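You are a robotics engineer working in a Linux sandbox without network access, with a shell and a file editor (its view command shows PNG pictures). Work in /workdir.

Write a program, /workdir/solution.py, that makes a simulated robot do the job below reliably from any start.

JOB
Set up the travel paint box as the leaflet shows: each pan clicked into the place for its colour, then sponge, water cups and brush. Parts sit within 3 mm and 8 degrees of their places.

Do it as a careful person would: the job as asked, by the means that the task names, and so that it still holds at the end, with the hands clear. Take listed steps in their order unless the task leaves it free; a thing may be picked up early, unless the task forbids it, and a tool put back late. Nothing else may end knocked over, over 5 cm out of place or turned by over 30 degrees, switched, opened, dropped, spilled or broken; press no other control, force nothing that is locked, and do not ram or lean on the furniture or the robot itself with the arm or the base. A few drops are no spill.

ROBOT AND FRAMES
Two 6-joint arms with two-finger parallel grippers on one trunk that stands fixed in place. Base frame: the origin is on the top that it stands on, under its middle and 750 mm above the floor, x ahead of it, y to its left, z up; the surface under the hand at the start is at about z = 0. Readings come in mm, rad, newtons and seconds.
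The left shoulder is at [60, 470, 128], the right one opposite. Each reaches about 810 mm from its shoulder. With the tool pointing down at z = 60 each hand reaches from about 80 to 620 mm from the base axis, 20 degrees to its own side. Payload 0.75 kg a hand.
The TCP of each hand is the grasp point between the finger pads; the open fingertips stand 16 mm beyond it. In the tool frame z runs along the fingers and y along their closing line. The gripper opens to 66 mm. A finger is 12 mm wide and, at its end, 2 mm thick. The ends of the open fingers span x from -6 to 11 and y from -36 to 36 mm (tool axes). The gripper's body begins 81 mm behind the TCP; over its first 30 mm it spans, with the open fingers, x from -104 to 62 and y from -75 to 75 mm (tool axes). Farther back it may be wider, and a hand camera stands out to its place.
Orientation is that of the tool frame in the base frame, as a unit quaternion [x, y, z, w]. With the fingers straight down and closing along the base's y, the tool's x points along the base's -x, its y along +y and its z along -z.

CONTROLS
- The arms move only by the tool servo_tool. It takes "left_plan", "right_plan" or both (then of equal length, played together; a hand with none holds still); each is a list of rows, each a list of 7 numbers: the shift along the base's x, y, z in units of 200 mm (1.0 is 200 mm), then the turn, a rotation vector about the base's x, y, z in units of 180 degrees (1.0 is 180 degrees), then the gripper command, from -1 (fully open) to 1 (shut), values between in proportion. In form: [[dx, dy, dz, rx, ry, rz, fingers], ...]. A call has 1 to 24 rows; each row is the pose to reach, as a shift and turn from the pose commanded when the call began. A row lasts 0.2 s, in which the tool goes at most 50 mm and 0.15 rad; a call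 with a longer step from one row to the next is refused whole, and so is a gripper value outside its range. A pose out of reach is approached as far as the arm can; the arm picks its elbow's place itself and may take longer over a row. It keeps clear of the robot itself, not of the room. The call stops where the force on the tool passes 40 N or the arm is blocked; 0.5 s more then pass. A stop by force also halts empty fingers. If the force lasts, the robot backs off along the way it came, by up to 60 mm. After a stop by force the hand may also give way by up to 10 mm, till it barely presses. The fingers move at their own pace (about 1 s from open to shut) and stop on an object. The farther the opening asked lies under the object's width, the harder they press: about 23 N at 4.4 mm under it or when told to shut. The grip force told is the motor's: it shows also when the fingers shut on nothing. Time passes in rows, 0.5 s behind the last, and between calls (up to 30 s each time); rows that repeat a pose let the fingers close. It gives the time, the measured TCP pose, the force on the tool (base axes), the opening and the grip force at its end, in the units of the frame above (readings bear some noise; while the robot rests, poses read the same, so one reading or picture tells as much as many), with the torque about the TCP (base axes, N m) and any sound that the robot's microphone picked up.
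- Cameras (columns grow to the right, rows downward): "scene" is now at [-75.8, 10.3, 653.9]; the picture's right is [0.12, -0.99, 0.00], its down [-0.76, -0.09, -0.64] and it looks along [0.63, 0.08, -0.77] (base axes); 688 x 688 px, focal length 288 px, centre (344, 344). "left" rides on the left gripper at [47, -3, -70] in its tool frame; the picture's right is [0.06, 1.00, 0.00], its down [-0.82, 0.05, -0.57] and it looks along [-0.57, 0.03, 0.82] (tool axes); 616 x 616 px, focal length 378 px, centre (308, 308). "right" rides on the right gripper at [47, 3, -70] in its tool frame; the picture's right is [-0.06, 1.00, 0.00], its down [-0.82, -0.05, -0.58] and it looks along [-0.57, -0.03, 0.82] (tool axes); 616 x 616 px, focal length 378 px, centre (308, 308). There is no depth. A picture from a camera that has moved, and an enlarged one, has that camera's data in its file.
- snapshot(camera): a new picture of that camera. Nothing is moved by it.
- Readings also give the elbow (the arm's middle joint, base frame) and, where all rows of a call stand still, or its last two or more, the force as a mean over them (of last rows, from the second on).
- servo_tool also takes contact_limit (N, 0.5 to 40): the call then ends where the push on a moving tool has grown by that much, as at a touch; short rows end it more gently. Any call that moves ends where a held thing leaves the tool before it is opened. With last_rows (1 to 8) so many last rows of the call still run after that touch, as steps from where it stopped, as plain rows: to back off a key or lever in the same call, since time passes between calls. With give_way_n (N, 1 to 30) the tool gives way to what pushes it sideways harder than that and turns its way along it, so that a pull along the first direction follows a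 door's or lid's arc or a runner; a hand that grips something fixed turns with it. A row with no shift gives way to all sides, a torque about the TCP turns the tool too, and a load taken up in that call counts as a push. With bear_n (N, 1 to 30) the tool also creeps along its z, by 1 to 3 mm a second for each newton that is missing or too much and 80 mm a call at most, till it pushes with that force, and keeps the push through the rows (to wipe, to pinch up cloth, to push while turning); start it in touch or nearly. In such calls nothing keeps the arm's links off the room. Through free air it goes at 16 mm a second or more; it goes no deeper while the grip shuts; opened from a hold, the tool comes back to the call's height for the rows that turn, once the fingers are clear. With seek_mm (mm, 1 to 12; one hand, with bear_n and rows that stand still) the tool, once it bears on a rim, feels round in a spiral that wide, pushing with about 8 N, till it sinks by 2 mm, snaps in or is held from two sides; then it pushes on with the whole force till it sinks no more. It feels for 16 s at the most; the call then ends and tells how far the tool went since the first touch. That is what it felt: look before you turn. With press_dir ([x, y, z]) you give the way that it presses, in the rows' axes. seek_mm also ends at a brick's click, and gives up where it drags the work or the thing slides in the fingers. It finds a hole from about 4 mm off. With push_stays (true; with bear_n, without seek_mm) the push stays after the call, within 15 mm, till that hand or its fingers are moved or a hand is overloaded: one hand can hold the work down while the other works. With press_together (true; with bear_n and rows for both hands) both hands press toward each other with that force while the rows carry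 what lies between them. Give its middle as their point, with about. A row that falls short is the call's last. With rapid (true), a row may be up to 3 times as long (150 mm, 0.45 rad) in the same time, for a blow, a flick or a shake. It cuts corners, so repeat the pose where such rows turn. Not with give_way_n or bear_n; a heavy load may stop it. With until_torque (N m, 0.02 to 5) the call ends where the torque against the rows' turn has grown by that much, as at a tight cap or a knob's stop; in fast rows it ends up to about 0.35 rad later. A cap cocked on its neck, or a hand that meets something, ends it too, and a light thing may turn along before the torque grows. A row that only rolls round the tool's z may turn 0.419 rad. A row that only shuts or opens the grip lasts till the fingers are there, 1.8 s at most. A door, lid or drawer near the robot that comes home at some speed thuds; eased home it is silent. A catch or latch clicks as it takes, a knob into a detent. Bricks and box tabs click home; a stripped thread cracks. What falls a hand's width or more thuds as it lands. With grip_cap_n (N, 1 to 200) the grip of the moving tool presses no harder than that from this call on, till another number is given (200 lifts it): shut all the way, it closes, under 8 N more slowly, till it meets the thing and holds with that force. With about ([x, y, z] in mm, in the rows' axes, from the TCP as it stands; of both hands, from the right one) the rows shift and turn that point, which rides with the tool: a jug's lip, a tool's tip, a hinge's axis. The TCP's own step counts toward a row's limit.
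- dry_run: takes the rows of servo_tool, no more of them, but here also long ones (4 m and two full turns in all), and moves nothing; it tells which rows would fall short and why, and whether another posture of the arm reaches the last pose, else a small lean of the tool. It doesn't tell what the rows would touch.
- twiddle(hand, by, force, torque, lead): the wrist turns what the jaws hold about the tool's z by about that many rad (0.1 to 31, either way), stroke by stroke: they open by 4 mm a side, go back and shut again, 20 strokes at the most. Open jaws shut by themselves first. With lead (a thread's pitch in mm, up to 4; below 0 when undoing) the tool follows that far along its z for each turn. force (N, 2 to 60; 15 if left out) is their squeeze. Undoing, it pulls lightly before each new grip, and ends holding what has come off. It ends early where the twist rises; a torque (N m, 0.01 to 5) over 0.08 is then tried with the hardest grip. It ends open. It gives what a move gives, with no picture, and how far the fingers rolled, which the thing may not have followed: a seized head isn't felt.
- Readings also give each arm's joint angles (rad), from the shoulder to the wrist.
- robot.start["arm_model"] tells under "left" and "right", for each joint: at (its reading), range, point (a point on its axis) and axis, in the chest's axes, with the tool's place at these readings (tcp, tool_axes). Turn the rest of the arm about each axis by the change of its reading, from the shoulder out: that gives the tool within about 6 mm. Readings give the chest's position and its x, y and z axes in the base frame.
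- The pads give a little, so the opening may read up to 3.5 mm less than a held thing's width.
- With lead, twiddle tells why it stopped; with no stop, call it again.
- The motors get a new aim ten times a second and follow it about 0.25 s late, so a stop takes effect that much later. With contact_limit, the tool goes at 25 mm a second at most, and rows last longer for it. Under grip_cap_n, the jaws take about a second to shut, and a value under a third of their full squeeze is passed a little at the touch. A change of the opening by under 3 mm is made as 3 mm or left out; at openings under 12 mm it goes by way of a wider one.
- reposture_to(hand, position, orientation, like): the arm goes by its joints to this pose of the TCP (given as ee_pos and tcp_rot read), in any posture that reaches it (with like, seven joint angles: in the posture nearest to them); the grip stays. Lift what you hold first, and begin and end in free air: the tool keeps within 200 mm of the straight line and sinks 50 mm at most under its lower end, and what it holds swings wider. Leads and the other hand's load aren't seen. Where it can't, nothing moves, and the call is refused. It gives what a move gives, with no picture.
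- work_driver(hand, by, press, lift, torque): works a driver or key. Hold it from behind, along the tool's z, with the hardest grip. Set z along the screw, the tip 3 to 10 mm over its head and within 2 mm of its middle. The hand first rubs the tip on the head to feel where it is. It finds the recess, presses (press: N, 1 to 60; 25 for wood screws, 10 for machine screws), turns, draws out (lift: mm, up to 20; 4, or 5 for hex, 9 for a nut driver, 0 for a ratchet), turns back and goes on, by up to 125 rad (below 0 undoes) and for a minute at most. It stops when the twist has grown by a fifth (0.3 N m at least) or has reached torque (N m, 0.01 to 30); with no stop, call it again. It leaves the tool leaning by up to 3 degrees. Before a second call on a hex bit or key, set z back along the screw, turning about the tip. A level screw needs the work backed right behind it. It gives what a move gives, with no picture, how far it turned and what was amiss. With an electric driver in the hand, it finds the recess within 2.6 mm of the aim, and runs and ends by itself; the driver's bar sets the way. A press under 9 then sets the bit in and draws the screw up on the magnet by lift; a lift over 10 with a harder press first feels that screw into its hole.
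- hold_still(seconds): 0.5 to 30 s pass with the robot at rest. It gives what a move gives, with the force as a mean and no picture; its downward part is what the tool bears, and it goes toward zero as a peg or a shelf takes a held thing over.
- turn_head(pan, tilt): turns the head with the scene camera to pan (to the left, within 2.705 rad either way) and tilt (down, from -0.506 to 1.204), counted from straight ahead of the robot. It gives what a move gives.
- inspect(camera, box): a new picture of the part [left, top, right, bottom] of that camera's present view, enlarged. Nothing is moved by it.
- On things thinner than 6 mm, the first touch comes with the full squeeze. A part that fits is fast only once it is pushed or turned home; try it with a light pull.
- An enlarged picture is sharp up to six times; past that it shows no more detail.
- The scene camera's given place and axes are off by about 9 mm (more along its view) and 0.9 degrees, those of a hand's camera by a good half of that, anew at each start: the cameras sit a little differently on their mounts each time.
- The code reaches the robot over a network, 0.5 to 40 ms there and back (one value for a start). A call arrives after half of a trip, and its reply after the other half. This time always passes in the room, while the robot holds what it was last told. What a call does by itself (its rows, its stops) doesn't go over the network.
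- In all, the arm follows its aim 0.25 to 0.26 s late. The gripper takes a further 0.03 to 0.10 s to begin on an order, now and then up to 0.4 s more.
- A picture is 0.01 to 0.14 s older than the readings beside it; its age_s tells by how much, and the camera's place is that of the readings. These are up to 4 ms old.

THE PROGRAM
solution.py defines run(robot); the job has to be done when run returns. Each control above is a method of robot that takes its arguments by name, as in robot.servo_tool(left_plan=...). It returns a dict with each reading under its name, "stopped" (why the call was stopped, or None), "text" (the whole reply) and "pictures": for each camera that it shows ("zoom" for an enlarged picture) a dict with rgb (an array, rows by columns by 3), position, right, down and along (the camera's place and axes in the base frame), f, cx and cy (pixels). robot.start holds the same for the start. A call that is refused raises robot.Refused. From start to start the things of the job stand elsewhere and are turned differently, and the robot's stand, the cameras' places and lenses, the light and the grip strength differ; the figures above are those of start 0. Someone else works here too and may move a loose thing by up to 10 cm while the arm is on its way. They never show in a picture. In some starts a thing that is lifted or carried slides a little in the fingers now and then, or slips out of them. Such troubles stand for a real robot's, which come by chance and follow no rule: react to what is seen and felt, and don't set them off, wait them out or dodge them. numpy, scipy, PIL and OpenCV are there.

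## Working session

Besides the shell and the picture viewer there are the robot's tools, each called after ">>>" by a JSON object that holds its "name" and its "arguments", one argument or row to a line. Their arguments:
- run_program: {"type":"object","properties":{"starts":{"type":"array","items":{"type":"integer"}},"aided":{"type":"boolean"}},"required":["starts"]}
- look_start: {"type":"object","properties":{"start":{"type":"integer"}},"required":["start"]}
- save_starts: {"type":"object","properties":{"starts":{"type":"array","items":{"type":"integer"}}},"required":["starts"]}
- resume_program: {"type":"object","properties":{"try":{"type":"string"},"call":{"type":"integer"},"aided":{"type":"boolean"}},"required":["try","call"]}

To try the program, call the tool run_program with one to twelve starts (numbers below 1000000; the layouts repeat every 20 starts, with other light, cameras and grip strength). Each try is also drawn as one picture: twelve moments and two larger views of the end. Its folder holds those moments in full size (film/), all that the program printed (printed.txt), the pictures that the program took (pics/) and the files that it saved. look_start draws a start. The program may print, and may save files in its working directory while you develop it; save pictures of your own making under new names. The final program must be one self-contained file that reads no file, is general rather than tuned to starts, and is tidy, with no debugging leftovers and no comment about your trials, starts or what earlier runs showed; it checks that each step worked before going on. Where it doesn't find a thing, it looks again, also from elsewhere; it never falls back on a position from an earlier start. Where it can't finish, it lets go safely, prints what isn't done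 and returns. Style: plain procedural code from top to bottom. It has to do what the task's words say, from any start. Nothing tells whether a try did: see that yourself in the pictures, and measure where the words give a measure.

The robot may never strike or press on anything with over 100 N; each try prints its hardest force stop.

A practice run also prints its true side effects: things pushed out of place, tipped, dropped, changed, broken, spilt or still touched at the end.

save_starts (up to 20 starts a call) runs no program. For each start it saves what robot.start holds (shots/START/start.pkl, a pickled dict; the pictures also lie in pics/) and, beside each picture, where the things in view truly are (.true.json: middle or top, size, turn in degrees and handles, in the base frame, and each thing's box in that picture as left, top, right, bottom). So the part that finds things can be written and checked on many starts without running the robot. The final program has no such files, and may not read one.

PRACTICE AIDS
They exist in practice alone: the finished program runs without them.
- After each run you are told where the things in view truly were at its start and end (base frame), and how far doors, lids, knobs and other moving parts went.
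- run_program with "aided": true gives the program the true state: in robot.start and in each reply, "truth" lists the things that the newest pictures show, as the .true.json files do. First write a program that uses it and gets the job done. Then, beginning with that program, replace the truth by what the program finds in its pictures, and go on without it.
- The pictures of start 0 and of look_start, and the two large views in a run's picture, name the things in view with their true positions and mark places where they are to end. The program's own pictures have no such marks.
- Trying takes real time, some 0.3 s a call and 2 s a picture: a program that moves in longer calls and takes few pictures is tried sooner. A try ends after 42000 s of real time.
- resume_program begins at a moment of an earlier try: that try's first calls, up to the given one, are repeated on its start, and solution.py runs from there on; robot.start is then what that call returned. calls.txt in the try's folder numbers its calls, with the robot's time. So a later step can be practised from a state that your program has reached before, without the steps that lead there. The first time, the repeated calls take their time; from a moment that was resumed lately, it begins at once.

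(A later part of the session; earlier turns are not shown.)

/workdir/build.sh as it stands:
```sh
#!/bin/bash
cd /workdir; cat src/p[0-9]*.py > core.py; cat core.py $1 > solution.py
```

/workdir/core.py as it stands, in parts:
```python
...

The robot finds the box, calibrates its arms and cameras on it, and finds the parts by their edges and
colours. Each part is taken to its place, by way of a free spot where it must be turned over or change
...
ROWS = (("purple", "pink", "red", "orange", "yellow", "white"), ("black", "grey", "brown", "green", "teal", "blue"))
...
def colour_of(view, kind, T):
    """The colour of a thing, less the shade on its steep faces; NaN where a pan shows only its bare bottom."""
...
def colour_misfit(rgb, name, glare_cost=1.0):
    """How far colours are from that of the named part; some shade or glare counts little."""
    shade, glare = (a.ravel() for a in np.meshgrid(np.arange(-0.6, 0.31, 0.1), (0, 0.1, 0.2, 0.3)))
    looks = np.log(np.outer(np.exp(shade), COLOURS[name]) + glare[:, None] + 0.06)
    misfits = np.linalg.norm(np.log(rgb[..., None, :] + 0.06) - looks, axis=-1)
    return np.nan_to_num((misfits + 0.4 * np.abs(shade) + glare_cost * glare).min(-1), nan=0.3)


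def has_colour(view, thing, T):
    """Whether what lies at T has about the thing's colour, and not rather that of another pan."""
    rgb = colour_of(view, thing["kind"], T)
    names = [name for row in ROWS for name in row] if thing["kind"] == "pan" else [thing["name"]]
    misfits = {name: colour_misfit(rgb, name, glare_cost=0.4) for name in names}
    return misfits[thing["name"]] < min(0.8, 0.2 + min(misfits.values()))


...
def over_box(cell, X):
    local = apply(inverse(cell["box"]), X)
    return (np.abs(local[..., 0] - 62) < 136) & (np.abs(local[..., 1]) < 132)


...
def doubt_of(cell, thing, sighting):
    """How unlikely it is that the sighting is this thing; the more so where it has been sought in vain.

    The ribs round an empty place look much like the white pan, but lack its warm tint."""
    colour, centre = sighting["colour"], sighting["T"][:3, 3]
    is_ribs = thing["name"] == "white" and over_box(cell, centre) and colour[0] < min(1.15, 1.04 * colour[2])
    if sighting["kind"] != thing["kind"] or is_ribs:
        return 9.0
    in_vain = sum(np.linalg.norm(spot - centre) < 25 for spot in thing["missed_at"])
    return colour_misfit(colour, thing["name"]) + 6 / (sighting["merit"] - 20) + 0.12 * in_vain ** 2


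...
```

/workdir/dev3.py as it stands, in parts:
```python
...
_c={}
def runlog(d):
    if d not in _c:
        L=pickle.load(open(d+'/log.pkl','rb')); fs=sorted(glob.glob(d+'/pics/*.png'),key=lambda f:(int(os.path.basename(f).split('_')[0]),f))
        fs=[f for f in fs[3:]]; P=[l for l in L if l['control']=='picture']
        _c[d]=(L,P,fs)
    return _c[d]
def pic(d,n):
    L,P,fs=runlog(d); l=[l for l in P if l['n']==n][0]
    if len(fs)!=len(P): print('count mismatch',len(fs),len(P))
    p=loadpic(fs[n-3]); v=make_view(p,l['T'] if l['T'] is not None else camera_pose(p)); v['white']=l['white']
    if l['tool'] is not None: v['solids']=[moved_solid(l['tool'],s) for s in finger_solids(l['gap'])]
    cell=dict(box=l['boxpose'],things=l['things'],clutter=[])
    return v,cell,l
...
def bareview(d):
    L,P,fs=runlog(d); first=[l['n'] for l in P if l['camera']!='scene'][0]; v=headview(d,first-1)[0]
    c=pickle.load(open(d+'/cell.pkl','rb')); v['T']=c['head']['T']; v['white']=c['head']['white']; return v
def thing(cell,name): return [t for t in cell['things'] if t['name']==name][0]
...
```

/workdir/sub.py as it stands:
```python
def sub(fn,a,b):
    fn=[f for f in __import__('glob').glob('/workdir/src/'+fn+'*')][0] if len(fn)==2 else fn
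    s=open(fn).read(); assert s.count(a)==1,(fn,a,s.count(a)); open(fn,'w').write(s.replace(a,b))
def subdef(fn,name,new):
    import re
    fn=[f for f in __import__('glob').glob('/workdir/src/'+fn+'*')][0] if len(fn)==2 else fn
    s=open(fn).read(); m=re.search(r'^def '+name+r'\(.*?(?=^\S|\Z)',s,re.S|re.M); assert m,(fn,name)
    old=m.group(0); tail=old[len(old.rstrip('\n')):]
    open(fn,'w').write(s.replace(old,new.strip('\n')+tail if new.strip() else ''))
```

>>> {"name": "run_program", "arguments": {
  "starts": [603,611]
}}

```text
start 603: the program ran to its end; ended at 1226 s after 571 calls; force stops 0; side effects: none; picture: runs/048_start603/film.png
truly, at the start (base frame, mm): firm sponge block middle [427.0, 371.0, 23.0], turned -112.0 degrees; small water cup middle [393.0, -164.0, 27.0], turned -127.0 degrees; small water cup middle [157.0, -140.0, 17.0], turned 88.0 degrees; short travel brush middle [466.0, -122.0, 28.0], turned -90.0 degrees; white full pan middle [548.0, -150.0, 19.0], turned -114.0 degrees; yellow full pan middle [229.0, 279.0, 19.0], turned -90.0 degrees; orange full pan middle [268.0, -184.0, 19.0], turned -153.0 degrees; red full pan middle [340.0, 413.0, 6.0], turned 79.0 degrees; pink full pan middle [327.0, 294.0, 19.0], turned -125.0 degrees; purple full pan middle [171.0, 21.0, 10.0], turned 76.0 degrees; blue full pan middle [468.0, 230.0, 19.0], turned 175.0 degrees; teal full pan middle [208.0, -30.0, 19.0], turned 5.0 degrees; green full pan middle [204.0, -87.0, 19.0], turned -118.0 degrees; brown full pan middle [375.0, 268.0, 19.0], turned -6.0 degrees; grey full pan middle [208.0, 406.0, 16.0], turned 23.0 degrees; black full pan middle [305.0, -85.0, 19.0], turned -141.0 degrees
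truly, at the end (base frame, mm): firm sponge block middle [294.0, 185.0, 25.0], turned -90.0 degrees; small water cup middle [321.0, -1.0, 30.0], turned -106.0 degrees; small water cup middle [266.0, -2.0, 30.0], turned -115.0 degrees; short travel brush middle [294.0, 94.0, 30.0], turned -90.0 degrees; white full pan middle [320.0, 153.0, 21.0], turned -89.0 degrees; yellow full pan middle [320.0, 130.0, 21.0], turned -90.0 degrees; orange full pan middle [320.0, 107.0, 21.0], turned 91.0 degrees; red full pan middle [320.0, 84.0, 21.0], turned -90.0 degrees; pink full pan middle [321.0, 62.0, 21.0], turned 90.0 degrees; purple full pan middle [321.0, 39.0, 21.0], turned 90.0 degrees; blue full pan middle [266.0, 153.0, 21.0], turned -90.0 degrees; teal full pan middle [266.0, 130.0, 21.0], turned -90.0 degrees; green full pan middle [266.0, 107.0, 21.0], turned 91.0 degrees; brown full pan middle [266.0, 84.0, 21.0], turned 89.0 degrees; grey full pan middle [267.0, 62.0, 21.0], turned 90.0 degrees; black full pan middle [267.0, 39.0, 21.0], turned -90.0 degrees
The paint box is set up.
calls 566 real 1228 cpu 279

start 611: the program ran to its end; ended at 1098 s after 500 calls; force stops 0; side effects: none; picture: runs/048_start611/film.png
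truly, at the start (base frame, mm): firm sponge block middle [465.0, 263.0, 23.0], turned -40.0 degrees; small water cup middle [353.0, -77.0, 27.0], turned 71.0 degrees; small water cup middle [419.0, -146.0, 27.0], turned -14.0 degrees; short travel brush middle [466.0, -122.0, 28.0], turned -90.0 degrees; white full pan middle [503.0, -167.0, 19.0], turned -70.0 degrees; yellow full pan middle [208.0, 295.0, 19.0], turned -133.0 degrees; orange full pan middle [207.0, -203.0, 19.0], turned -103.0 degrees; red full pan middle [266.0, 372.0, 19.0], turned 2.0 degrees; pink full pan middle [170.0, 374.0, 10.0], turned 32.0 degrees; purple full pan middle [194.0, -90.0, 19.0], turned -81.0 degrees; blue full pan middle [461.0, 345.0, 19.0], turned 5.0 degrees; teal full pan middle [275.0, -137.0, 19.0], turned 85.0 degrees; green full pan middle [318.0, -202.0, 19.0], turned 178.0 degrees; brown full pan middle [410.0, 412.0, 6.0], turned 80.0 degrees; grey full pan middle [417.0, 330.0, 19.0], turned -178.0 degrees; black full pan middle [433.0, -232.0, 12.0], turned 0.0 degrees
truly, at the end (base frame, mm): firm sponge block middle [291.0, 186.0, 25.0], turned 89.0 degrees; small water cup middle [317.0, -1.0, 30.0], turned 86.0 degrees; small water cup middle [263.0, -1.0, 30.0], turned 75.0 degrees; short travel brush middle [292.0, 94.0, 30.0], turned -91.0 degrees; white full pan middle [319.0, 152.0, 21.0], turned 89.0 degrees; yellow full pan middle [318.0, 129.0, 21.0], turned -91.0 degrees; orange full pan middle [318.0, 107.0, 21.0], turned 90.0 degrees; red full pan middle [318.0, 84.0, 21.0], turned 89.0 degrees; pink full pan middle [318.0, 61.0, 21.0], turned -91.0 degrees; purple full pan middle [318.0, 38.0, 21.0], turned 90.0 degrees; blue full pan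 middle [265.0, 153.0, 21.0], turned 90.0 degrees; teal full pan middle [264.0, 130.0, 21.0], turned -91.0 degrees; green full pan middle [264.0, 107.0, 21.0], turned 90.0 degrees; brown full pan middle [264.0, 84.0, 21.0], turned -91.0 degrees; grey full pan middle [264.0, 61.0, 21.0], turned 90.0 degrees; black full pan middle [264.0, 39.0, 21.0], turned 89.0 degrees
The paint box is set up.
calls 491 real 1068 cpu 223
```

```bash
cd /workdir && export OMP_NUM_THREADS=1 OPENBLAS_NUM_THREADS=1 && python summ.py 048; grep -E "^identify|^ready|DEV|survey: white|look pic .* white|PICK white" runs/048*/trace.txt | cut -c1-170; tail -3 solution.py
```

```text
===== runs/048_start603 The paint box is set up. | calls 566 real 1228 cpu 279
   ready True search=3 pics ['31']
   purple True picks=3 lowers=4 pics ['34']
   white True picks=2 pickfail=2 lowers=3 notthere=2 search=5 unseated=1 pics ['73']
   grey True picks=2 lowers=3 pics ['117']
   sponge True picks=2 lowers=4 unseated=3 pics ['136']
   front cup True picks=2 lowers=3 pics ['152']
   brush True picks=2 lowers=4 unseated=3 pics ['160']
===== runs/048_start611 The paint box is set up. | calls 491 real 1068 cpu 223
   ready True search=3 pics ['31']
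   pink True picks=2 lowers=3 pics ['49']
   white True picks=2 pickfail=1 lowers=3 notthere=1 search=4 unseated=1 pics ['70']
runs/048_start603/trace.txt:identify pic 31 missing [] cpu 24
runs/048_start603/trace.txt:   DEV: white discarded [ 550.  -148.1   18.9]
runs/048_start603/trace.txt:   survey: white None
runs/048_start603/trace.txt:identify pic 32 missing ['white'] cpu 3
runs/048_start603/trace.txt:   survey: white None
runs/048_start603/trace.txt:identify pic 33 missing [] cpu 3
runs/048_start603/trace.txt:   survey: white [ 259.5 -367.4    6.3]
runs/048_start603/trace.txt:ready True cpu 74 real 182
runs/048_start603/trace.txt:identify pic 73 missing [] cpu 35
runs/048_start603/trace.txt:   DEV: white discarded [ 549.8 -148.1   19.1]
runs/048_start603/trace.txt:   survey: white None
runs/048_start603/trace.txt:identify pic 74 missing ['white'] cpu 16
runs/048_start603/trace.txt:   survey: white None
runs/048_start603/trace.txt:identify pic 75 missing [] cpu 8
runs/048_start603/trace.txt:   survey: white [ 259.1 -367.2    6.4]
runs/048_start603/trace.txt:    look pic 76 white NOT THERE share 0.38 len 56 col 0.23
runs/048_start603/trace.txt:  PICK white FAILED
runs/048_start603/trace.txt:identify pic 84 missing [] cpu 36
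runs/048_start603/trace.txt:   survey: white [ 549.9 -148.1   19. ]
runs/048_start603/trace.txt:    look pic 85 white moved [ -0.    1.    0.8 163.9 -73.2  -0.5] at [ 549.8 -147.1   19.8] tilt 1 share 0.95 len 183 col 0.19
runs/048_start603/trace.txt:  PICK white right w30 o43 tilt 29>30 [128.  -27.4   6. ] gap 29.2
runs/048_start603/trace.txt:    look pic 87 white moved [  0.8  -1.5  -1.    0.4  -0.6 179.9] at [129.7 -28.2   6.3] tilt 0 share 0.95 len 183 col 0.19
runs/048_start603/trace.txt:    look pic 88 white NOT THERE share 0.88 len 213 col 0.34
runs/048_start603/trace.txt:  PICK white FAILED
runs/048_start603/trace.txt:identify pic 96 missing [] cpu 36
runs/048_start603/trace.txt:   survey: white [128.1 -29.5   6.2]
runs/048_start603/trace.txt:    look pic 97 white moved [ 1.9  0.6  1.2 -0.1 -0.6 -0.1] at [130.1 -28.8   7.4] tilt 1 share 0.88 len 212 col 0.30
runs/048_start603/trace.txt:  PICK white left w30 o43 tilt 1>0 final gap 29.2
runs/048_start603/trace.txt:    look pic 100 white SEATED
runs/048_start603/trace.txt:    look pic 101 white SEATED
runs/048_start611/trace.txt:identify pic 31 missing [] cpu 22
runs/048_start611/trace.txt:   DEV: white discarded [ 510.3 -165.1   19.1]
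runs/048_start611/trace.txt:   survey: white None
runs/048_start611/trace.txt:identify pic 32 missing ['white'] cpu 2
runs/048_start611/trace.txt:   survey: white None
runs/048_start611/trace.txt:identify pic 33 missing [] cpu 4
runs/048_start611/trace.txt:   survey: white [ 261.2 -366.7    6.3]
runs/048_start611/trace.txt:ready True cpu 71 real 181
runs/048_start611/trace.txt:identify pic 70 missing [] cpu 35
runs/048_start611/trace.txt:   DEV: white discarded [ 510.4 -165.1   19. ]
runs/048_start611/trace.txt:   survey: white None
runs/048_start611/trace.txt:identify pic 71 missing ['white'] cpu 17
runs/048_start611/trace.txt:   survey: white None
runs/048_start611/trace.txt:identify pic 72 missing [] cpu 8
runs/048_start611/trace.txt:   survey: white [ 256.1 -388.7    7.9]
runs/048_start611/trace.txt:    look pic 73 white NOT THERE share 0.33 len 52 col 0.18
runs/048_start611/trace.txt:  PICK white FAILED
runs/048_start611/trace.txt:identify pic 81 missing [] cpu 31
runs/048_start611/trace.txt:   survey: white [ 510.1 -165.    19.3]
runs/048_start611/trace.txt:    look pic 82 white moved [ -2.9  -0.5   1.   -1.2   0.4 179.8] at [ 507.1 -165.5   20.3] tilt 1 share 0.90 len 183 col 0.18
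runs/048_start611/trace.txt:  PICK white right w19 o32 tilt 11>10 [132.6 -26.7   6. ] gap 18.2
runs/048_start611/trace.txt:    look pic 84 white moved [-0.4  0.3  0.1 -0.7  0.7 -0. ] at [132.7 -26.    7.1] tilt 1 share 0.93 len 184 col 0.04
runs/048_start611/trace.txt:    look pic 85 white moved [ 2.  -1.6  0.6  0.9  0.2 -0. ] at [134.8 -27.5   7.7] tilt 1 share 0.87 len 213 col 0.31
runs/048_start611/trace.txt:  PICK white left w30 o43 tilt 1>0 final gap 29.0
runs/048_start611/trace.txt:    look pic 88 white SEATED
runs/048_start611/trace.txt:    look pic 89 white SEATED
    r=_get_ready2(cell)
    [t for t in cell['things'] if t['name']=='white'][0]['T']=None
    return r
```

```bash
cd /workdir && export OMP_NUM_THREADS=1 OPENBLAS_NUM_THREADS=1 && grep -h "NOT THERE" runs/0[2-4]*/trace.txt | awk '$8>0.7' | awk '{print $4,$7,$8,$9,$10,$11,$12}' | sort | uniq -c | sort -k2,2 | head -60
cat > t_w5.py <<'E'
from dev3 import *
import re,dev3
names=[n for r in ROWS for n in r]; out=[]
for d in sorted(glob.glob('runs/0[3-4]*')+glob.glob('runs/02[69]*')):
    if not all(os.path.exists(d+'/'+f) for f in ('trace.txt','cell.pkl','log.pkl')): continue
    T=open(d+'/trace.txt').read().split('\n')
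    if not any(l.startswith('calibrate') for l in T[:200]): continue
    for i,l in enumerate(T):
        m=re.match(r'\s+look pic (\d+) (\w+) (moved|NOT THERE share 0.[789])',l)
        if not m or m.group(2) not in names: continue
        n=int(m.group(1)); name=m.group(2)
        try:
            L,P,fs=runlog(d); nxt=[x for x in P if x['n']==n+(m.group(3)=='moved')][0]; th=[t for t in nxt['things'] if t['name']==name][0]
            if th['T'] is None: continue
            v,_,_=pic(d,n); c=colour_of(v,'pan',th['T'])
            out.append((d[5:],n,name,m.group(3)[:3],th['T'][:3,3],np.degrees(np.arccos(th['T'][2,2])),c))
        except Exception as e: print(d,n,'ERR',repr(e)[:60]); break
    dev3._c.clear()
pickle.dump(out,open('/tmp/cols.pkl','wb')); print(len(out))
E
timeout 550 python t_w5.py | tail -5
cat > t_w6.py <<'E'
from dev3 import *
out=pickle.load(open('/tmp/cols.pkl','rb')); names=[n for r in ROWS for n in r]; R=[]
for d,n,name,k,p,tilt,c in out:
    m={x:float(colour_misfit(c,x,glare_cost=0.4)) for x in names}; b=min(m,key=m.get)
    R.append((m[name]-m[b],d,n,name,k,p.round(),round(tilt),c,b,round(m[name],2)))
for r in sorted(R,key=lambda r:-r[0])[:30]: print('%.2f'%r[0],*r[1:])
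for nm in ('white','grey'):
    C=np.array([c for _,_,name,k,_,_,c in out if name==nm and np.isfinite(c).all()]); print(nm,len(C),'r',np.percentile(C[:,0],[0,2,10,50,90,98,100]),'r/b',np.percentile(C[:,0]/C[:,2],[0,2,10,50,90,98,100]))
E
python t_w6.py
```

```text
      1 black share 0.84 len 226 col 0.94
      1 black share 0.85 len 223 col 0.76
      1 black share 0.86 len 222 col 0.46
      1 black share 0.86 len 223 col 0.69
      1 black share 0.86 len 225 col 0.74
      1 black share 0.87 len 222 col 0.60
      1 black share 0.93 len 164 col 0.68
      1 front THERE share 0.10 len 54 col
      1 front THERE share 0.26 len 63 col
      1 front THERE share 0.32 len 51 col
      1 front THERE share 0.46 len 52 col
      1 red share 0.87 len 224 col 0.68
      1 red share 0.93 len 159 col 0.54
      1 sponge share 0.72 len 248 col 1.30
      1 white share 0.75 len 237 col 1.51
      1 white share 0.88 len 213 col 0.34
      1 yellow share 0.75 len 221 col 0.95
      1 yellow share 0.76 len 220 col 0.85
      1 yellow share 0.81 len 222 col 0.83
      1 yellow share 0.83 len 222 col 0.91
      1 yellow share 0.83 len 224 col 0.78
1549
0.38 026_start138 73 black NOT [251. 275.  20.] 0 [0.66 0.7  0.76] grey 0.5
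0.33 035_start218 70 black NOT [252. 274.  20.] 0 [0.68 0.68 0.67] grey 0.42
0.33 029_start160 56 yellow NOT [262. 274.  19.] 0 [0.96 0.79 0.56] brown 0.66
0.27 036_start317 48 yellow NOT [338. 277.  20.] 0 [1.18 1.09 0.71] white 0.64
0.22 048_start603 88 white NOT [130. -28.   6.] 0 [0.64 0.63 0.56] grey 0.34
0.20 048_start611 85 white mov [135. -28.   8.] 1 [0.66 0.62 0.57] grey 0.31
0.20 046_start600 46 yellow mov [262. 277.  18.] 0 [1.29 1.13 0.71] white 0.6
0.19 048_start603 97 white mov [130. -29.   7.] 1 [0.66 0.64 0.57] grey 0.3
0.17 029_start151 63 white mov [134. -27.   8.] 0 [0.67 0.64 0.58] grey 0.29
0.17 033_start1012 48 red mov [335. 240.  18.] 2 [0.98 0.6  0.58] pink 0.4
0.17 036_start313 70 black NOT [ 249. -160.   19.] 0 [0.57 0.59 0.61] grey 0.26
0.17 047_start603 63 white mov [ 550. -147.   20.] 1 [0.67 0.67 0.63] grey 0.28
0.17 026_start143 64 white mov [ 550. -147.   20.] 1 [0.67 0.64 0.57] grey 0.3
0.17 046_start618 85 black mov [252. 274.  18.] 2 [0.54 0.57 0.6 ] grey 0.26
0.17 046_start611 61 white mov [270.  89.  24.] 0 [0.74 0.75 0.76] grey 0.27
0.17 046_start603 116 white mov [129. -28.   7.] 1 [0.67 0.65 0.58] grey 0.28
0.16 036_start323 63 white mov [ 550. -147.   20.] 1 [0.7  0.69 0.63] grey 0.3
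0.15 035_start203 61 white mov [ 550. -147.   20.] 1 [0.73 0.74 0.7 ] grey 0.24
0.15 035_start203 64 white mov [127. -28.   8.] 1 [0.71 0.68 0.62] grey 0.3
0.15 035_start211 64 white mov [133. -28.   7.] 1 [0.7  0.68 0.61] grey 0.3
0.15 026_start131 65 white mov [132. -27.   8.] 1 [0.7  0.67 0.61] grey 0.28
0.15 046_start601 66 white mov [202. -19.  20.] 0 [0.71 0.69 0.63] grey 0.29
0.14 046_start611 77 white mov [137. -28.   8.] 1 [0.71 0.69 0.63] grey 0.28
0.14 046_start611 62 white mov [274. 101.  26.] 180 [0.79 0.8  0.81] grey 0.25
0.14 046_start618 66 white mov [169. -18.  10.] 90 [0.71 0.69 0.62] grey 0.3
0.13 029_start157 76 white mov [258. -74.  19.] 2 [0.71 0.7  0.65] grey 0.25
0.12 029_start163 68 white mov [ 550. -147.   20.] 0 [0.72 0.7  0.63] grey 0.27
0.11 033_start1001 66 white mov [204. -18.  21.] 0 [0.78 0.76 0.69] grey 0.25
0.11 035_start220 50 yellow mov [262. 276.  18.] 2 [1.21 1.05 0.65] white 0.56
0.11 029_start158 67 white mov [169. -18.  10.] 90 [0.73 0.7  0.63] grey 0.27
white 164 r [0.64 0.67 0.73 1.02 1.2  1.28 1.44] r/b [0.98 1.   1.07 1.1  1.14 1.18 1.29]
grey 105 r [0.39 0.46 0.53 0.61 0.7  0.76 0.76] r/b [0.94 0.96 0.97 0.98 1.   1.03 1.03]
```

```bash
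cd /workdir && export OMP_NUM_THREADS=1 OPENBLAS_NUM_THREADS=1 && python - <<'E'
from sub import *
subdef('p7','has_colour','''
def is_warm(rgb):
    """Whether a colour has the tint that tells the white pan in the shade from the grey pan and from the box."""
    return rgb[0] > 1.04 * rgb[2]


def has_colour(view, thing, T):
    """Whether what lies at T has about the thing's colour, and not rather that of another pan."""
    rgb = colour_of(view, thing["kind"], T)
    names = [name for row in ROWS for name in row] if thing["kind"] == "pan" else [thing["name"]]
    if thing["name"] == "white" and is_warm(rgb):
        names.remove("grey")
    misfits = {name: colour_misfit(rgb, name, glare_cost=0.4) for name in names}
    return misfits[thing["name"]] < min(0.8, 0.2 + min(misfits.values()))
''')
sub('p7','''    """How unlikely it is that the sighting is this thing; the more so where it has been sought in vain.

    The ribs round an empty place look much like the white pan, but lack its warm tint."""
''','''    """How unlikely it is that the sighting is this thing; the more so where it has been sought in vain.

    The ribs round an empty place have much the shape of the white pan."""
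''')
sub('p7','over_box(cell, centre) and colour[0] < min(1.15, 1.04 * colour[2])','over_box(cell, centre) and colour[0] < 1.15 and not is_warm(colour)')
E
./build.sh ""; awk 'length>120' solution.py; cmp core.py solution.py; tail -3 solution.py
cat > t_w7.py <<'E'
from dev3 import *
import core
out=pickle.load(open('/tmp/cols.pkl','rb')); names=[n for r in ROWS for n in r]; R=[]
for d,n,name,k,p,tilt,c in out:
    if name not in('white','grey'): continue
    core.colour_of=lambda *a:c
    R.append((name,bool(has_colour(None,dict(kind='pan',name='white'),None)),bool(has_colour(None,dict(kind='pan',name='grey'),None))))
    if name=='white':
        m={x:float(colour_misfit(c,x,glare_cost=0.4)) for x in names if x!='grey' or not is_warm(c)}
        if m['white']-min(m.values())>0.08: print(d,n,c,min(m,key=m.get),round(m['white']-min(m.values()),2))
from collections import Counter; print(Counter(R))
E
python t_w7.py
```

```text
    park(cell, SIDE if "box" in cell else ())
    missing = [thing["name"] for thing in loose_things(cell)]
    print("Not done: " + ", ".join(missing) if missing else "The paint box is set up.")
046_start611 61 [0.74 0.75 0.76] grey 0.17
046_start611 62 [0.79 0.8  0.81] grey 0.14
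046_start611 63 [0.84 0.84 0.83] grey 0.09
Counter({('white', True, True): 117, ('grey', False, True): 97, ('white', True, False): 48, ('grey', True, True): 13})
```

>>> {"name": "run_program", "arguments": {
  "starts": [700,701,702,703,704,705,706,707,708,709]
}}

```text
start 700: the program ran to its end; ended at 1039 s after 498 calls; force stops 0; side effects: none; picture: runs/049_start700/film.png
truly, at the start (base frame, mm): firm sponge block middle [478.0, 361.0, 23.0], turned -134.0 degrees; small water cup middle [397.0, -95.0, 27.0], turned -90.0 degrees; small water cup middle [196.0, -210.0, 27.0], turned 40.0 degrees; short travel brush middle [466.0, -122.0, 28.0], turned -90.0 degrees; white full pan middle [413.0, -153.0, 19.0], turned 179.0 degrees; yellow full pan middle [156.0, 171.0, 6.0], turned -30.0 degrees; orange full pan middle [365.0, -231.0, 13.0], turned 178.0 degrees; red full pan middle [197.0, 406.0, 15.0], turned -23.0 degrees; pink full pan middle [403.0, 359.0, 19.0], turned 30.0 degrees; purple full pan middle [368.0, -176.0, 19.0], turned 17.0 degrees; blue full pan middle [180.0, 72.0, 13.0], turned -122.0 degrees; teal full pan middle [273.0, -126.0, 19.0], turned -126.0 degrees; green full pan middle [199.0, 2.0, 19.0], turned 93.0 degrees; brown full pan middle [446.0, 279.0, 19.0], turned -13.0 degrees; grey full pan middle [355.0, 390.0, 19.0], turned 37.0 degrees; black full pan middle [249.0, -230.0, 13.0], turned 0.0 degrees
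truly, at the end (base frame, mm): firm sponge block middle [292.0, 186.0, 25.0], turned -90.0 degrees; small water cup middle [319.0, -2.0, 30.0], turned -76.0 degrees; small water cup middle [266.0, -1.0, 30.0], turned -8.0 degrees; short travel brush middle [292.0, 95.0, 30.0], turned -90.0 degrees; white full pan middle [320.0, 152.0, 21.0], turned -90.0 degrees; yellow full pan middle [319.0, 129.0, 21.0], turned 90.0 degrees; orange full pan middle [319.0, 107.0, 21.0], turned 90.0 degrees; red full pan middle [319.0, 84.0, 21.0], turned -89.0 degrees; pink full pan middle [319.0, 61.0, 21.0], turned -90.0 degrees; purple full pan middle [319.0, 38.0, 21.0], turned 90.0 degrees; blue full pan middle [266.0, 152.0, 21.0], turned 90.0 degrees; teal full pan middle [265.0, 129.0, 21.0], turned 90.0 degrees; green full pan middle [265.0, 107.0, 21.0], turned 90.0 degrees; brown full pan middle [265.0, 84.0, 21.0], turned 90.0 degrees; grey full pan middle [265.0, 61.0, 21.0], turned -90.0 degrees; black full pan middle [265.0, 38.0, 21.0], turned 90.0 degrees
The paint box is set up.

start 701: the program ran to its end; ended at 952 s after 482 calls; force stops 0; side effects: none; picture: runs/049_start701/film.png
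truly, at the start (base frame, mm): firm sponge block middle [180.0, 164.0, 19.0], turned 136.0 degrees; small water cup middle [175.0, -149.0, 20.0], turned 74.0 degrees; small water cup middle [261.0, -45.0, 27.0], turned 55.0 degrees; short travel brush middle [466.0, -72.0, 28.0], turned -90.0 degrees; white full pan middle [207.0, -18.0, 19.0], turned 122.0 degrees; yellow full pan middle [416.0, 430.0, 19.0], turned 104.0 degrees; orange full pan middle [420.0, -74.0, 19.0], turned 79.0 degrees; red full pan middle [370.0, 462.0, 6.0], turned 96.0 degrees; pink full pan middle [166.0, 367.0, 10.0], turned -33.0 degrees; purple full pan middle [277.0, -108.0, 19.0], turned -83.0 degrees; blue full pan middle [281.0, 304.0, 19.0], turned 22.0 degrees; teal full pan middle [233.0, -167.0, 19.0], turned 26.0 degrees; green full pan middle [393.0, -30.0, 19.0], turned -102.0 degrees; brown full pan middle [467.0, 411.0, 19.0], turned -21.0 degrees; grey full pan middle [287.0, 464.0, 12.0], turned -1.0 degrees; black full pan middle [207.0, -77.0, 19.0], turned 162.0 degrees
truly, at the end (base frame, mm): firm sponge block middle [292.0, 236.0, 25.0], turned -90.0 degrees; small water cup middle [318.0, 49.0, 30.0], turned -38.0 degrees; small water cup middle [264.0, 49.0, 30.0], turned 76.0 degrees; short travel brush middle [293.0, 143.0, 30.0], turned -90.0 degrees; white full pan middle [319.0, 202.0, 21.0], turned 90.0 degrees; yellow full pan middle [319.0, 180.0, 21.0], turned 90.0 degrees; orange full pan middle [319.0, 157.0, 21.0], turned 90.0 degrees; red full pan middle [319.0, 134.0, 21.0], turned -90.0 degrees; pink full pan middle [319.0, 111.0, 21.0], turned 90.0 degrees; purple full pan middle [319.0, 88.0, 21.0], turned -91.0 degrees; blue full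 pan middle [265.0, 203.0, 21.0], turned -90.0 degrees; teal full pan middle [265.0, 180.0, 21.0], turned -91.0 degrees; green full pan middle [265.0, 157.0, 21.0], turned 89.0 degrees; brown full pan middle [265.0, 134.0, 21.0], turned -91.0 degrees; grey full pan middle [265.0, 112.0, 21.0], turned -90.0 degrees; black full pan middle [265.0, 89.0, 21.0], turned 90.0 degrees
The paint box is set up.

start 702: the program ran to its end; ended at 982 s after 481 calls; force stops 0; side effects: none; picture: runs/049_start702/film.png
truly, at the start (base frame, mm): firm sponge block middle [367.0, 395.0, 23.0], turned 68.0 degrees; small water cup middle [199.0, -102.0, 27.0], turned -96.0 degrees; small water cup middle [268.0, -70.0, 27.0], turned 75.0 degrees; short travel brush middle [466.0, -122.0, 28.0], turned -90.0 degrees; white full pan middle [318.0, -196.0, 19.0], turned 6.0 degrees; yellow full pan middle [480.0, 328.0, 19.0], turned -98.0 degrees; orange full pan middle [544.0, -161.0, 19.0], turned 118.0 degrees; red full pan middle [203.0, 368.0, 19.0], turned -18.0 degrees; pink full pan middle [195.0, 37.0, 19.0], turned -6.0 degrees; purple full pan middle [386.0, -209.0, 19.0], turned -127.0 degrees; blue full pan middle [196.0, 267.0, 19.0], turned 73.0 degrees; teal full pan middle [370.0, -150.0, 19.0], turned 3.0 degrees; green full pan middle [205.0, -209.0, 19.0], turned -116.0 degrees; brown full pan middle [451.0, 391.0, 19.0], turned 67.0 degrees; grey full pan middle [420.0, 348.0, 19.0], turned -97.0 degrees; black full pan middle [175.0, -53.0, 10.0], turned 145.0 degrees
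truly, at the end (base frame, mm): firm sponge block middle [293.0, 185.0, 25.0], turned 90.0 degrees; small water cup middle [320.0, -2.0, 30.0], turned -97.0 degrees; small water cup middle [266.0, -1.0, 30.0], turned 114.0 degrees; short travel brush middle [294.0, 93.0, 30.0], turned -90.0 degrees; white full pan middle [321.0, 152.0, 21.0], turned -91.0 degrees; yellow full pan middle [320.0, 129.0, 21.0], turned -90.0 degrees; orange full pan middle [320.0, 106.0, 21.0], turned 90.0 degrees; red full pan middle [320.0, 83.0, 21.0], turned -90.0 degrees; pink full pan middle [320.0, 60.0, 21.0], turned -90.0 degrees; purple full pan middle [320.0, 38.0, 21.0], turned -91.0 degrees; blue full pan middle [267.0, 152.0, 21.0], turned 90.0 degrees; teal full pan middle [266.0, 129.0, 21.0], turned -90.0 degrees; green full pan middle [266.0, 106.0, 21.0], turned 89.0 degrees; brown full pan middle [266.0, 83.0, 21.0], turned 90.0 degrees; grey full pan middle [266.0, 61.0, 21.0], turned -90.0 degrees; black full pan middle [266.0, 38.0, 21.0], turned 90.0 degrees
The paint box is set up.

start 703: the program ran to its end; ended at 1032 s after 511 calls; force stops 0; side effects: none; picture: runs/049_start703/film.png
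truly, at the start (base frame, mm): firm sponge block middle [427.0, 371.0, 23.0], turned -112.0 degrees; small water cup middle [393.0, -164.0, 27.0], turned -127.0 degrees; small water cup middle [157.0, -140.0, 17.0], turned 88.0 degrees; short travel brush middle [466.0, -122.0, 28.0], turned -90.0 degrees; white full pan middle [548.0, -150.0, 19.0], turned -114.0 degrees; yellow full pan middle [229.0, 279.0, 19.0], turned -90.0 degrees; orange full pan middle [268.0, -184.0, 19.0], turned -153.0 degrees; red full pan middle [340.0, 413.0, 6.0], turned 79.0 degrees; pink full pan middle [327.0, 294.0, 19.0], turned -125.0 degrees; purple full pan middle [171.0, 21.0, 10.0], turned 76.0 degrees; blue full pan middle [468.0, 230.0, 19.0], turned 175.0 degrees; teal full pan middle [208.0, -30.0, 19.0], turned 5.0 degrees; green full pan middle [204.0, -87.0, 19.0], turned -118.0 degrees; brown full pan middle [375.0, 268.0, 19.0], turned -6.0 degrees; grey full pan middle [208.0, 406.0, 16.0], turned 23.0 degrees; black full pan middle [305.0, -85.0, 19.0], turned -141.0 degrees
truly, at the end (base frame, mm): firm sponge block middle [291.0, 184.0, 25.0], turned -89.0 degrees; small water cup middle [321.0, -2.0, 30.0], turned -105.0 degrees; small water cup middle [266.0, -3.0, 30.0], turned -171.0 degrees; short travel brush middle [293.0, 92.0, 30.0], turned -89.0 degrees; white full pan middle [318.0, 152.0, 21.0], turned -90.0 degrees; yellow full pan middle [318.0, 129.0, 21.0], turned -89.0 degrees; orange full pan middle [319.0, 107.0, 21.0], turned 91.0 degrees; red full pan middle [319.0, 84.0, 21.0], turned -88.0 degrees; pink full pan middle [319.0, 61.0, 21.0], turned 91.0 degrees; purple full pan middle [320.0, 38.0, 21.0], turned 91.0 degrees; blue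 full pan middle [264.0, 151.0, 21.0], turned -90.0 degrees; teal full pan middle [264.0, 129.0, 21.0], turned -89.0 degrees; green full pan middle [265.0, 106.0, 21.0], turned 91.0 degrees; brown full pan middle [265.0, 83.0, 21.0], turned 90.0 degrees; grey full pan middle [265.0, 60.0, 21.0], turned 91.0 degrees; black full pan middle [266.0, 37.0, 21.0], turned -89.0 degrees
The paint box is set up.

start 704: the program ran to its end; ended at 1031 s after 501 calls; force stops 0; side effects: none; picture: runs/049_start704/film.png
truly, at the start (base frame, mm): firm sponge block middle [440.0, 301.0, 23.0], turned -169.0 degrees; small water cup middle [427.0, -65.0, 27.0], turned 77.0 degrees; small water cup middle [273.0, -182.0, 27.0], turned 90.0 degrees; short travel brush middle [466.0, -122.0, 28.0], turned -90.0 degrees; white full pan middle [513.0, -204.0, 19.0], turned -6.0 degrees; yellow full pan middle [233.0, 290.0, 19.0], turned 98.0 degrees; orange full pan middle [167.0, -50.0, 10.0], turned -167.0 degrees; red full pan middle [272.0, 370.0, 19.0], turned 47.0 degrees; pink full pan middle [391.0, 299.0, 19.0], turned 140.0 degrees; purple full pan middle [406.0, -141.0, 19.0], turned 176.0 degrees; blue full pan middle [425.0, 419.0, 10.0], turned 126.0 degrees; teal full pan middle [433.0, -241.0, 6.0], turned -178.0 degrees; green full pan middle [177.0, -91.0, 12.0], turned -122.0 degrees; brown full pan middle [206.0, 355.0, 19.0], turned 103.0 degrees; grey full pan middle [171.0, 108.0, 10.0], turned 0.0 degrees; black full pan middle [208.0, -239.0, 6.0], turned 14.0 degrees
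truly, at the end (base frame, mm): firm sponge block middle [292.0, 186.0, 25.0], turned -90.0 degrees; small water cup middle [266.0, -1.0, 30.0], turned 88.0 degrees; small water cup middle [319.0, -1.0, 30.0], turned 94.0 degrees; short travel brush middle [293.0, 96.0, 30.0], turned -90.0 degrees; white full pan middle [319.0, 153.0, 21.0], turned 90.0 degrees; yellow full pan middle [319.0, 130.0, 21.0], turned 90.0 degrees; orange full pan middle [319.0, 107.0, 21.0], turned -90.0 degrees; red full pan middle [319.0, 84.0, 21.0], turned 90.0 degrees; pink full pan middle [319.0, 62.0, 21.0], turned 90.0 degrees; purple full pan middle [319.0, 39.0, 21.0], turned -90.0 degrees; blue full pan middle [265.0, 153.0, 21.0], turned 90.0 degrees; teal full pan middle [265.0, 130.0, 21.0], turned -90.0 degrees; green full pan middle [265.0, 107.0, 21.0], turned -90.0 degrees; brown full pan middle [265.0, 84.0, 21.0], turned 90.0 degrees; grey full pan middle [265.0, 62.0, 21.0], turned -90.0 degrees; black full pan middle [265.0, 39.0, 21.0], turned 90.0 degrees
The paint box is set up.

start 705: the program ran to its end; ended at 977 s after 487 calls; force stops 0; side effects: none; picture: runs/049_start705/film.png
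truly, at the start (base frame, mm): firm sponge block middle [452.0, 314.0, 23.0], turned -150.0 degrees; small water cup middle [404.0, -52.0, 27.0], turned -92.0 degrees; small water cup middle [353.0, -189.0, 27.0], turned 68.0 degrees; short travel brush middle [466.0, -122.0, 28.0], turned -90.0 degrees; white full pan middle [237.0, -88.0, 19.0], turned -44.0 degrees; yellow full pan middle [211.0, 289.0, 19.0], turned 79.0 degrees; orange full pan middle [420.0, -233.0, 6.0], turned -101.0 degrees; red full pan middle [341.0, 287.0, 19.0], turned 86.0 degrees; pink full pan middle [178.0, 105.0, 12.0], turned -90.0 degrees; purple full pan middle [383.0, -118.0, 19.0], turned -38.0 degrees; blue full pan middle [199.0, 159.0, 19.0], turned -112.0 degrees; teal full pan middle [521.0, -160.0, 19.0], turned 74.0 degrees; green full pan middle [285.0, -95.0, 19.0], turned -55.0 degrees; brown full pan middle [181.0, 385.0, 6.0], turned -179.0 degrees; grey full pan middle [177.0, 208.0, 12.0], turned 124.0 degrees; black full pan middle [292.0, -227.0, 15.0], turned -26.0 degrees
truly, at the end (base frame, mm): firm sponge block middle [293.0, 186.0, 25.0], turned 90.0 degrees; small water cup middle [266.0, -1.0, 30.0], turned -67.0 degrees; small water cup middle [321.0, -2.0, 30.0], turned 109.0 degrees; short travel brush middle [293.0, 93.0, 30.0], turned -90.0 degrees; white full pan middle [320.0, 153.0, 21.0], turned 90.0 degrees; yellow full pan middle [320.0, 130.0, 21.0], turned 90.0 degrees; orange full pan middle [320.0, 107.0, 21.0], turned -90.0 degrees; red full pan middle [320.0, 84.0, 21.0], turned 90.0 degrees; pink full pan middle [320.0, 62.0, 21.0], turned -91.0 degrees; purple full pan middle [320.0, 39.0, 21.0], turned -90.0 degrees; blue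 full pan middle [266.0, 153.0, 21.0], turned -89.0 degrees; teal full pan middle [266.0, 130.0, 21.0], turned 90.0 degrees; green full pan middle [266.0, 107.0, 21.0], turned 90.0 degrees; brown full pan middle [266.0, 84.0, 21.0], turned -90.0 degrees; grey full pan middle [266.0, 62.0, 21.0], turned 90.0 degrees; black full pan middle [266.0, 39.0, 21.0], turned 90.0 degrees
The paint box is set up.

start 706: the program ran to its end; ended at 1021 s after 500 calls; force stops 0; side effects: none; picture: runs/049_start706/film.png
truly, at the start (base frame, mm): firm sponge block middle [471.0, 359.0, 23.0], turned -134.0 degrees; small water cup middle [427.0, -146.0, 27.0], turned 95.0 degrees; small water cup middle [245.0, -126.0, 27.0], turned -49.0 degrees; short travel brush middle [466.0, -122.0, 28.0], turned -90.0 degrees; white full pan middle [413.0, -213.0, 19.0], turned 132.0 degrees; yellow full pan middle [303.0, 239.0, 19.0], turned -105.0 degrees; orange full pan middle [346.0, -146.0, 19.0], turned -139.0 degrees; red full pan middle [389.0, 422.0, 10.0], turned 141.0 degrees; pink full pan middle [179.0, 120.0, 10.0], turned -167.0 degrees; purple full pan middle [193.0, 6.0, 19.0], turned 97.0 degrees; blue full pan middle [237.0, 327.0, 19.0], turned -38.0 degrees; teal full pan middle [554.0, -165.0, 19.0], turned 110.0 degrees; green full pan middle [338.0, -234.0, 12.0], turned -3.0 degrees; brown full pan middle [302.0, 368.0, 19.0], turned 11.0 degrees; grey full pan middle [358.0, 322.0, 19.0], turned -108.0 degrees; black full pan middle [326.0, -97.0, 19.0], turned 112.0 degrees
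truly, at the end (base frame, mm): firm sponge block middle [292.0, 186.0, 25.0], turned -90.0 degrees; small water cup middle [265.0, 0.0, 30.0], turned 84.0 degrees; small water cup middle [319.0, -1.0, 30.0], turned -33.0 degrees; short travel brush middle [292.0, 95.0, 30.0], turned -90.0 degrees; white full pan middle [319.0, 153.0, 21.0], turned 90.0 degrees; yellow full pan middle [319.0, 130.0, 21.0], turned -90.0 degrees; orange full pan middle [319.0, 107.0, 21.0], turned 90.0 degrees; red full pan middle [319.0, 84.0, 21.0], turned 90.0 degrees; pink full pan middle [319.0, 62.0, 21.0], turned 90.0 degrees; purple full pan middle [319.0, 39.0, 21.0], turned 90.0 degrees; blue full pan middle [265.0, 153.0, 21.0], turned -90.0 degrees; teal full pan middle [265.0, 130.0, 21.0], turned 90.0 degrees; green full pan middle [265.0, 107.0, 21.0], turned -90.0 degrees; brown full pan middle [265.0, 84.0, 21.0], turned 90.0 degrees; grey full pan middle [265.0, 62.0, 21.0], turned -90.0 degrees; black full pan middle [265.0, 39.0, 21.0], turned -90.0 degrees
The paint box is set up.

start 707: the program ran to its end; ended at 878 s after 451 calls; force stops 0; side effects: none; picture: runs/049_start707/film.png
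truly, at the start (base frame, mm): firm sponge block middle [378.0, 299.0, 23.0], turned 173.0 degrees; small water cup middle [299.0, -88.0, 27.0], turned 137.0 degrees; small water cup middle [370.0, -141.0, 27.0], turned -178.0 degrees; short travel brush middle [466.0, -122.0, 28.0], turned -90.0 degrees; white full pan middle [203.0, -138.0, 19.0], turned 108.0 degrees; yellow full pan middle [246.0, 413.0, 6.0], turned 92.0 degrees; orange full pan middle [198.0, 94.0, 19.0], turned 34.0 degrees; red full pan middle [258.0, 266.0, 19.0], turned 43.0 degrees; pink full pan middle [174.0, 229.0, 10.0], turned -47.0 degrees; purple full pan middle [179.0, 159.0, 12.0], turned 91.0 degrees; blue full pan middle [434.0, 257.0, 19.0], turned -132.0 degrees; teal full pan middle [174.0, -11.0, 6.0], turned 6.0 degrees; green full pan middle [410.0, -240.0, 10.0], turned -149.0 degrees; brown full pan middle [454.0, 345.0, 19.0], turned -99.0 degrees; grey full pan middle [281.0, 374.0, 19.0], turned 118.0 degrees; black full pan middle [206.0, -65.0, 19.0], turned -145.0 degrees
truly, at the end (base frame, mm): firm sponge block middle [293.0, 186.0, 25.0], turned -90.0 degrees; small water cup middle [320.0, -1.0, 30.0], turned 154.0 degrees; small water cup middle [266.0, -1.0, 30.0], turned -136.0 degrees; short travel brush middle [292.0, 95.0, 30.0], turned -90.0 degrees; white full pan middle [320.0, 153.0, 21.0], turned 90.0 degrees; yellow full pan middle [320.0, 130.0, 21.0], turned 90.0 degrees; orange full pan middle [320.0, 107.0, 21.0], turned 90.0 degrees; red full pan middle [320.0, 84.0, 21.0], turned 91.0 degrees; pink full pan middle [320.0, 61.0, 21.0], turned 90.0 degrees; purple full pan middle [320.0, 39.0, 21.0], turned -90.0 degrees; blue full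 pan middle [266.0, 153.0, 21.0], turned 90.0 degrees; teal full pan middle [266.0, 130.0, 21.0], turned -90.0 degrees; green full pan middle [266.0, 107.0, 21.0], turned 90.0 degrees; brown full pan middle [266.0, 84.0, 21.0], turned -90.0 degrees; grey full pan middle [266.0, 62.0, 21.0], turned 90.0 degrees; black full pan middle [266.0, 39.0, 21.0], turned -91.0 degrees
The paint box is set up.

start 708: the program ran to its end; ended at 987 s after 481 calls; force stops 0; side effects: none; picture: runs/049_start708/film.png
truly, at the start (base frame, mm): firm sponge block middle [169.0, 204.0, 8.0], turned -167.0 degrees; small water cup middle [406.0, -255.0, 27.0], turned -61.0 degrees; small water cup middle [535.0, -299.0, 27.0], turned -126.0 degrees; short travel brush middle [467.0, -222.0, 28.0], turned -90.0 degrees; white full pan middle [268.0, -197.0, 19.0], turned -123.0 degrees; yellow full pan middle [387.0, 154.0, 19.0], turned 161.0 degrees; orange full pan middle [379.0, -328.0, 14.0], turned -180.0 degrees; red full pan middle [307.0, 259.0, 19.0], turned -165.0 degrees; pink full pan middle [181.0, 315.0, 6.0], turned 148.0 degrees; purple full pan middle [330.0, -209.0, 19.0], turned 15.0 degrees; blue full pan middle [389.0, 296.0, 19.0], turned -174.0 degrees; teal full pan middle [183.0, -330.0, 6.0], turned -135.0 degrees; green full pan middle [200.0, -245.0, 19.0], turned -36.0 degrees; brown full pan middle [479.0, 227.0, 19.0], turned 18.0 degrees; grey full pan middle [466.0, 278.0, 19.0], turned 152.0 degrees; black full pan middle [206.0, -173.0, 19.0], turned -105.0 degrees
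truly, at the end (base frame, mm): firm sponge block middle [291.0, 86.0, 25.0], turned -90.0 degrees; small water cup middle [264.0, -101.0, 30.0], turned -34.0 degrees; small water cup middle [318.0, -101.0, 30.0], turned -34.0 degrees; short travel brush middle [291.0, -6.0, 30.0], turned -90.0 degrees; white full pan middle [318.0, 53.0, 21.0], turned 90.0 degrees; yellow full pan middle [318.0, 30.0, 21.0], turned 90.0 degrees; orange full pan middle [318.0, 7.0, 21.0], turned -90.0 degrees; red full pan middle [318.0, -16.0, 21.0], turned 91.0 degrees; pink full pan middle [318.0, -38.0, 21.0], turned -89.0 degrees; purple full pan middle [318.0, -61.0, 21.0], turned -91.0 degrees; blue full pan middle [264.0, 53.0, 21.0], turned 90.0 degrees; teal full pan middle [264.0, 30.0, 21.0], turned 90.0 degrees; green full pan middle [264.0, 7.0, 21.0], turned -90.0 degrees; brown full pan middle [264.0, -16.0, 21.0], turned -90.0 degrees; grey full pan middle [264.0, -38.0, 21.0], turned 91.0 degrees; black full pan middle [264.0, -61.0, 21.0], turned -90.0 degrees
The paint box is set up.

start 709: the program ran to its end; ended at 959 s after 462 calls; force stops 0; side effects: none; picture: runs/049_start709/film.png
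truly, at the start (base frame, mm): firm sponge block middle [467.0, 221.0, 23.0], turned 135.0 degrees; small water cup middle [425.0, -182.0, 27.0], turned -173.0 degrees; small water cup middle [196.0, -231.0, 27.0], turned -56.0 degrees; short travel brush middle [467.0, -222.0, 28.0], turned -90.0 degrees; white full pan middle [257.0, -239.0, 19.0], turned -98.0 degrees; yellow full pan middle [331.0, 176.0, 19.0], turned -175.0 degrees; orange full pan middle [201.0, -31.0, 19.0], turned 163.0 degrees; red full pan middle [173.0, 297.0, 10.0], turned 175.0 degrees; pink full pan middle [302.0, 294.0, 19.0], turned 38.0 degrees; purple full pan middle [220.0, -178.0, 19.0], turned -27.0 degrees; blue full pan middle [420.0, 152.0, 19.0], turned -59.0 degrees; teal full pan middle [429.0, -268.0, 19.0], turned -99.0 degrees; green full pan middle [406.0, -310.0, 19.0], turned 106.0 degrees; brown full pan middle [208.0, 233.0, 19.0], turned 177.0 degrees; grey full pan middle [450.0, 286.0, 19.0], turned -165.0 degrees; black full pan middle [361.0, -202.0, 19.0], turned 91.0 degrees
truly, at the end (base frame, mm): firm sponge block middle [292.0, 86.0, 25.0], turned 90.0 degrees; small water cup middle [320.0, -101.0, 30.0], turned -154.0 degrees; small water cup middle [265.0, -101.0, 30.0], turned -54.0 degrees; short travel brush middle [293.0, -5.0, 30.0], turned -90.0 degrees; white full pan middle [319.0, 53.0, 21.0], turned -91.0 degrees; yellow full pan middle [319.0, 30.0, 21.0], turned -90.0 degrees; orange full pan middle [319.0, 7.0, 21.0], turned 90.0 degrees; red full pan middle [319.0, -16.0, 21.0], turned -90.0 degrees; pink full pan middle [319.0, -38.0, 21.0], turned 90.0 degrees; purple full pan middle [319.0, -61.0, 21.0], turned -90.0 degrees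; blue full pan middle [265.0, 53.0, 21.0], turned -90.0 degrees; teal full pan middle [265.0, 30.0, 21.0], turned 90.0 degrees; green full pan middle [265.0, 7.0, 21.0], turned 90.0 degrees; brown full pan middle [265.0, -16.0, 21.0], turned -91.0 degrees; grey full pan middle [265.0, -38.0, 21.0], turned 90.0 degrees; black full pan middle [265.0, -61.0, 21.0], turned 90.0 degrees
The paint box is set up.
```

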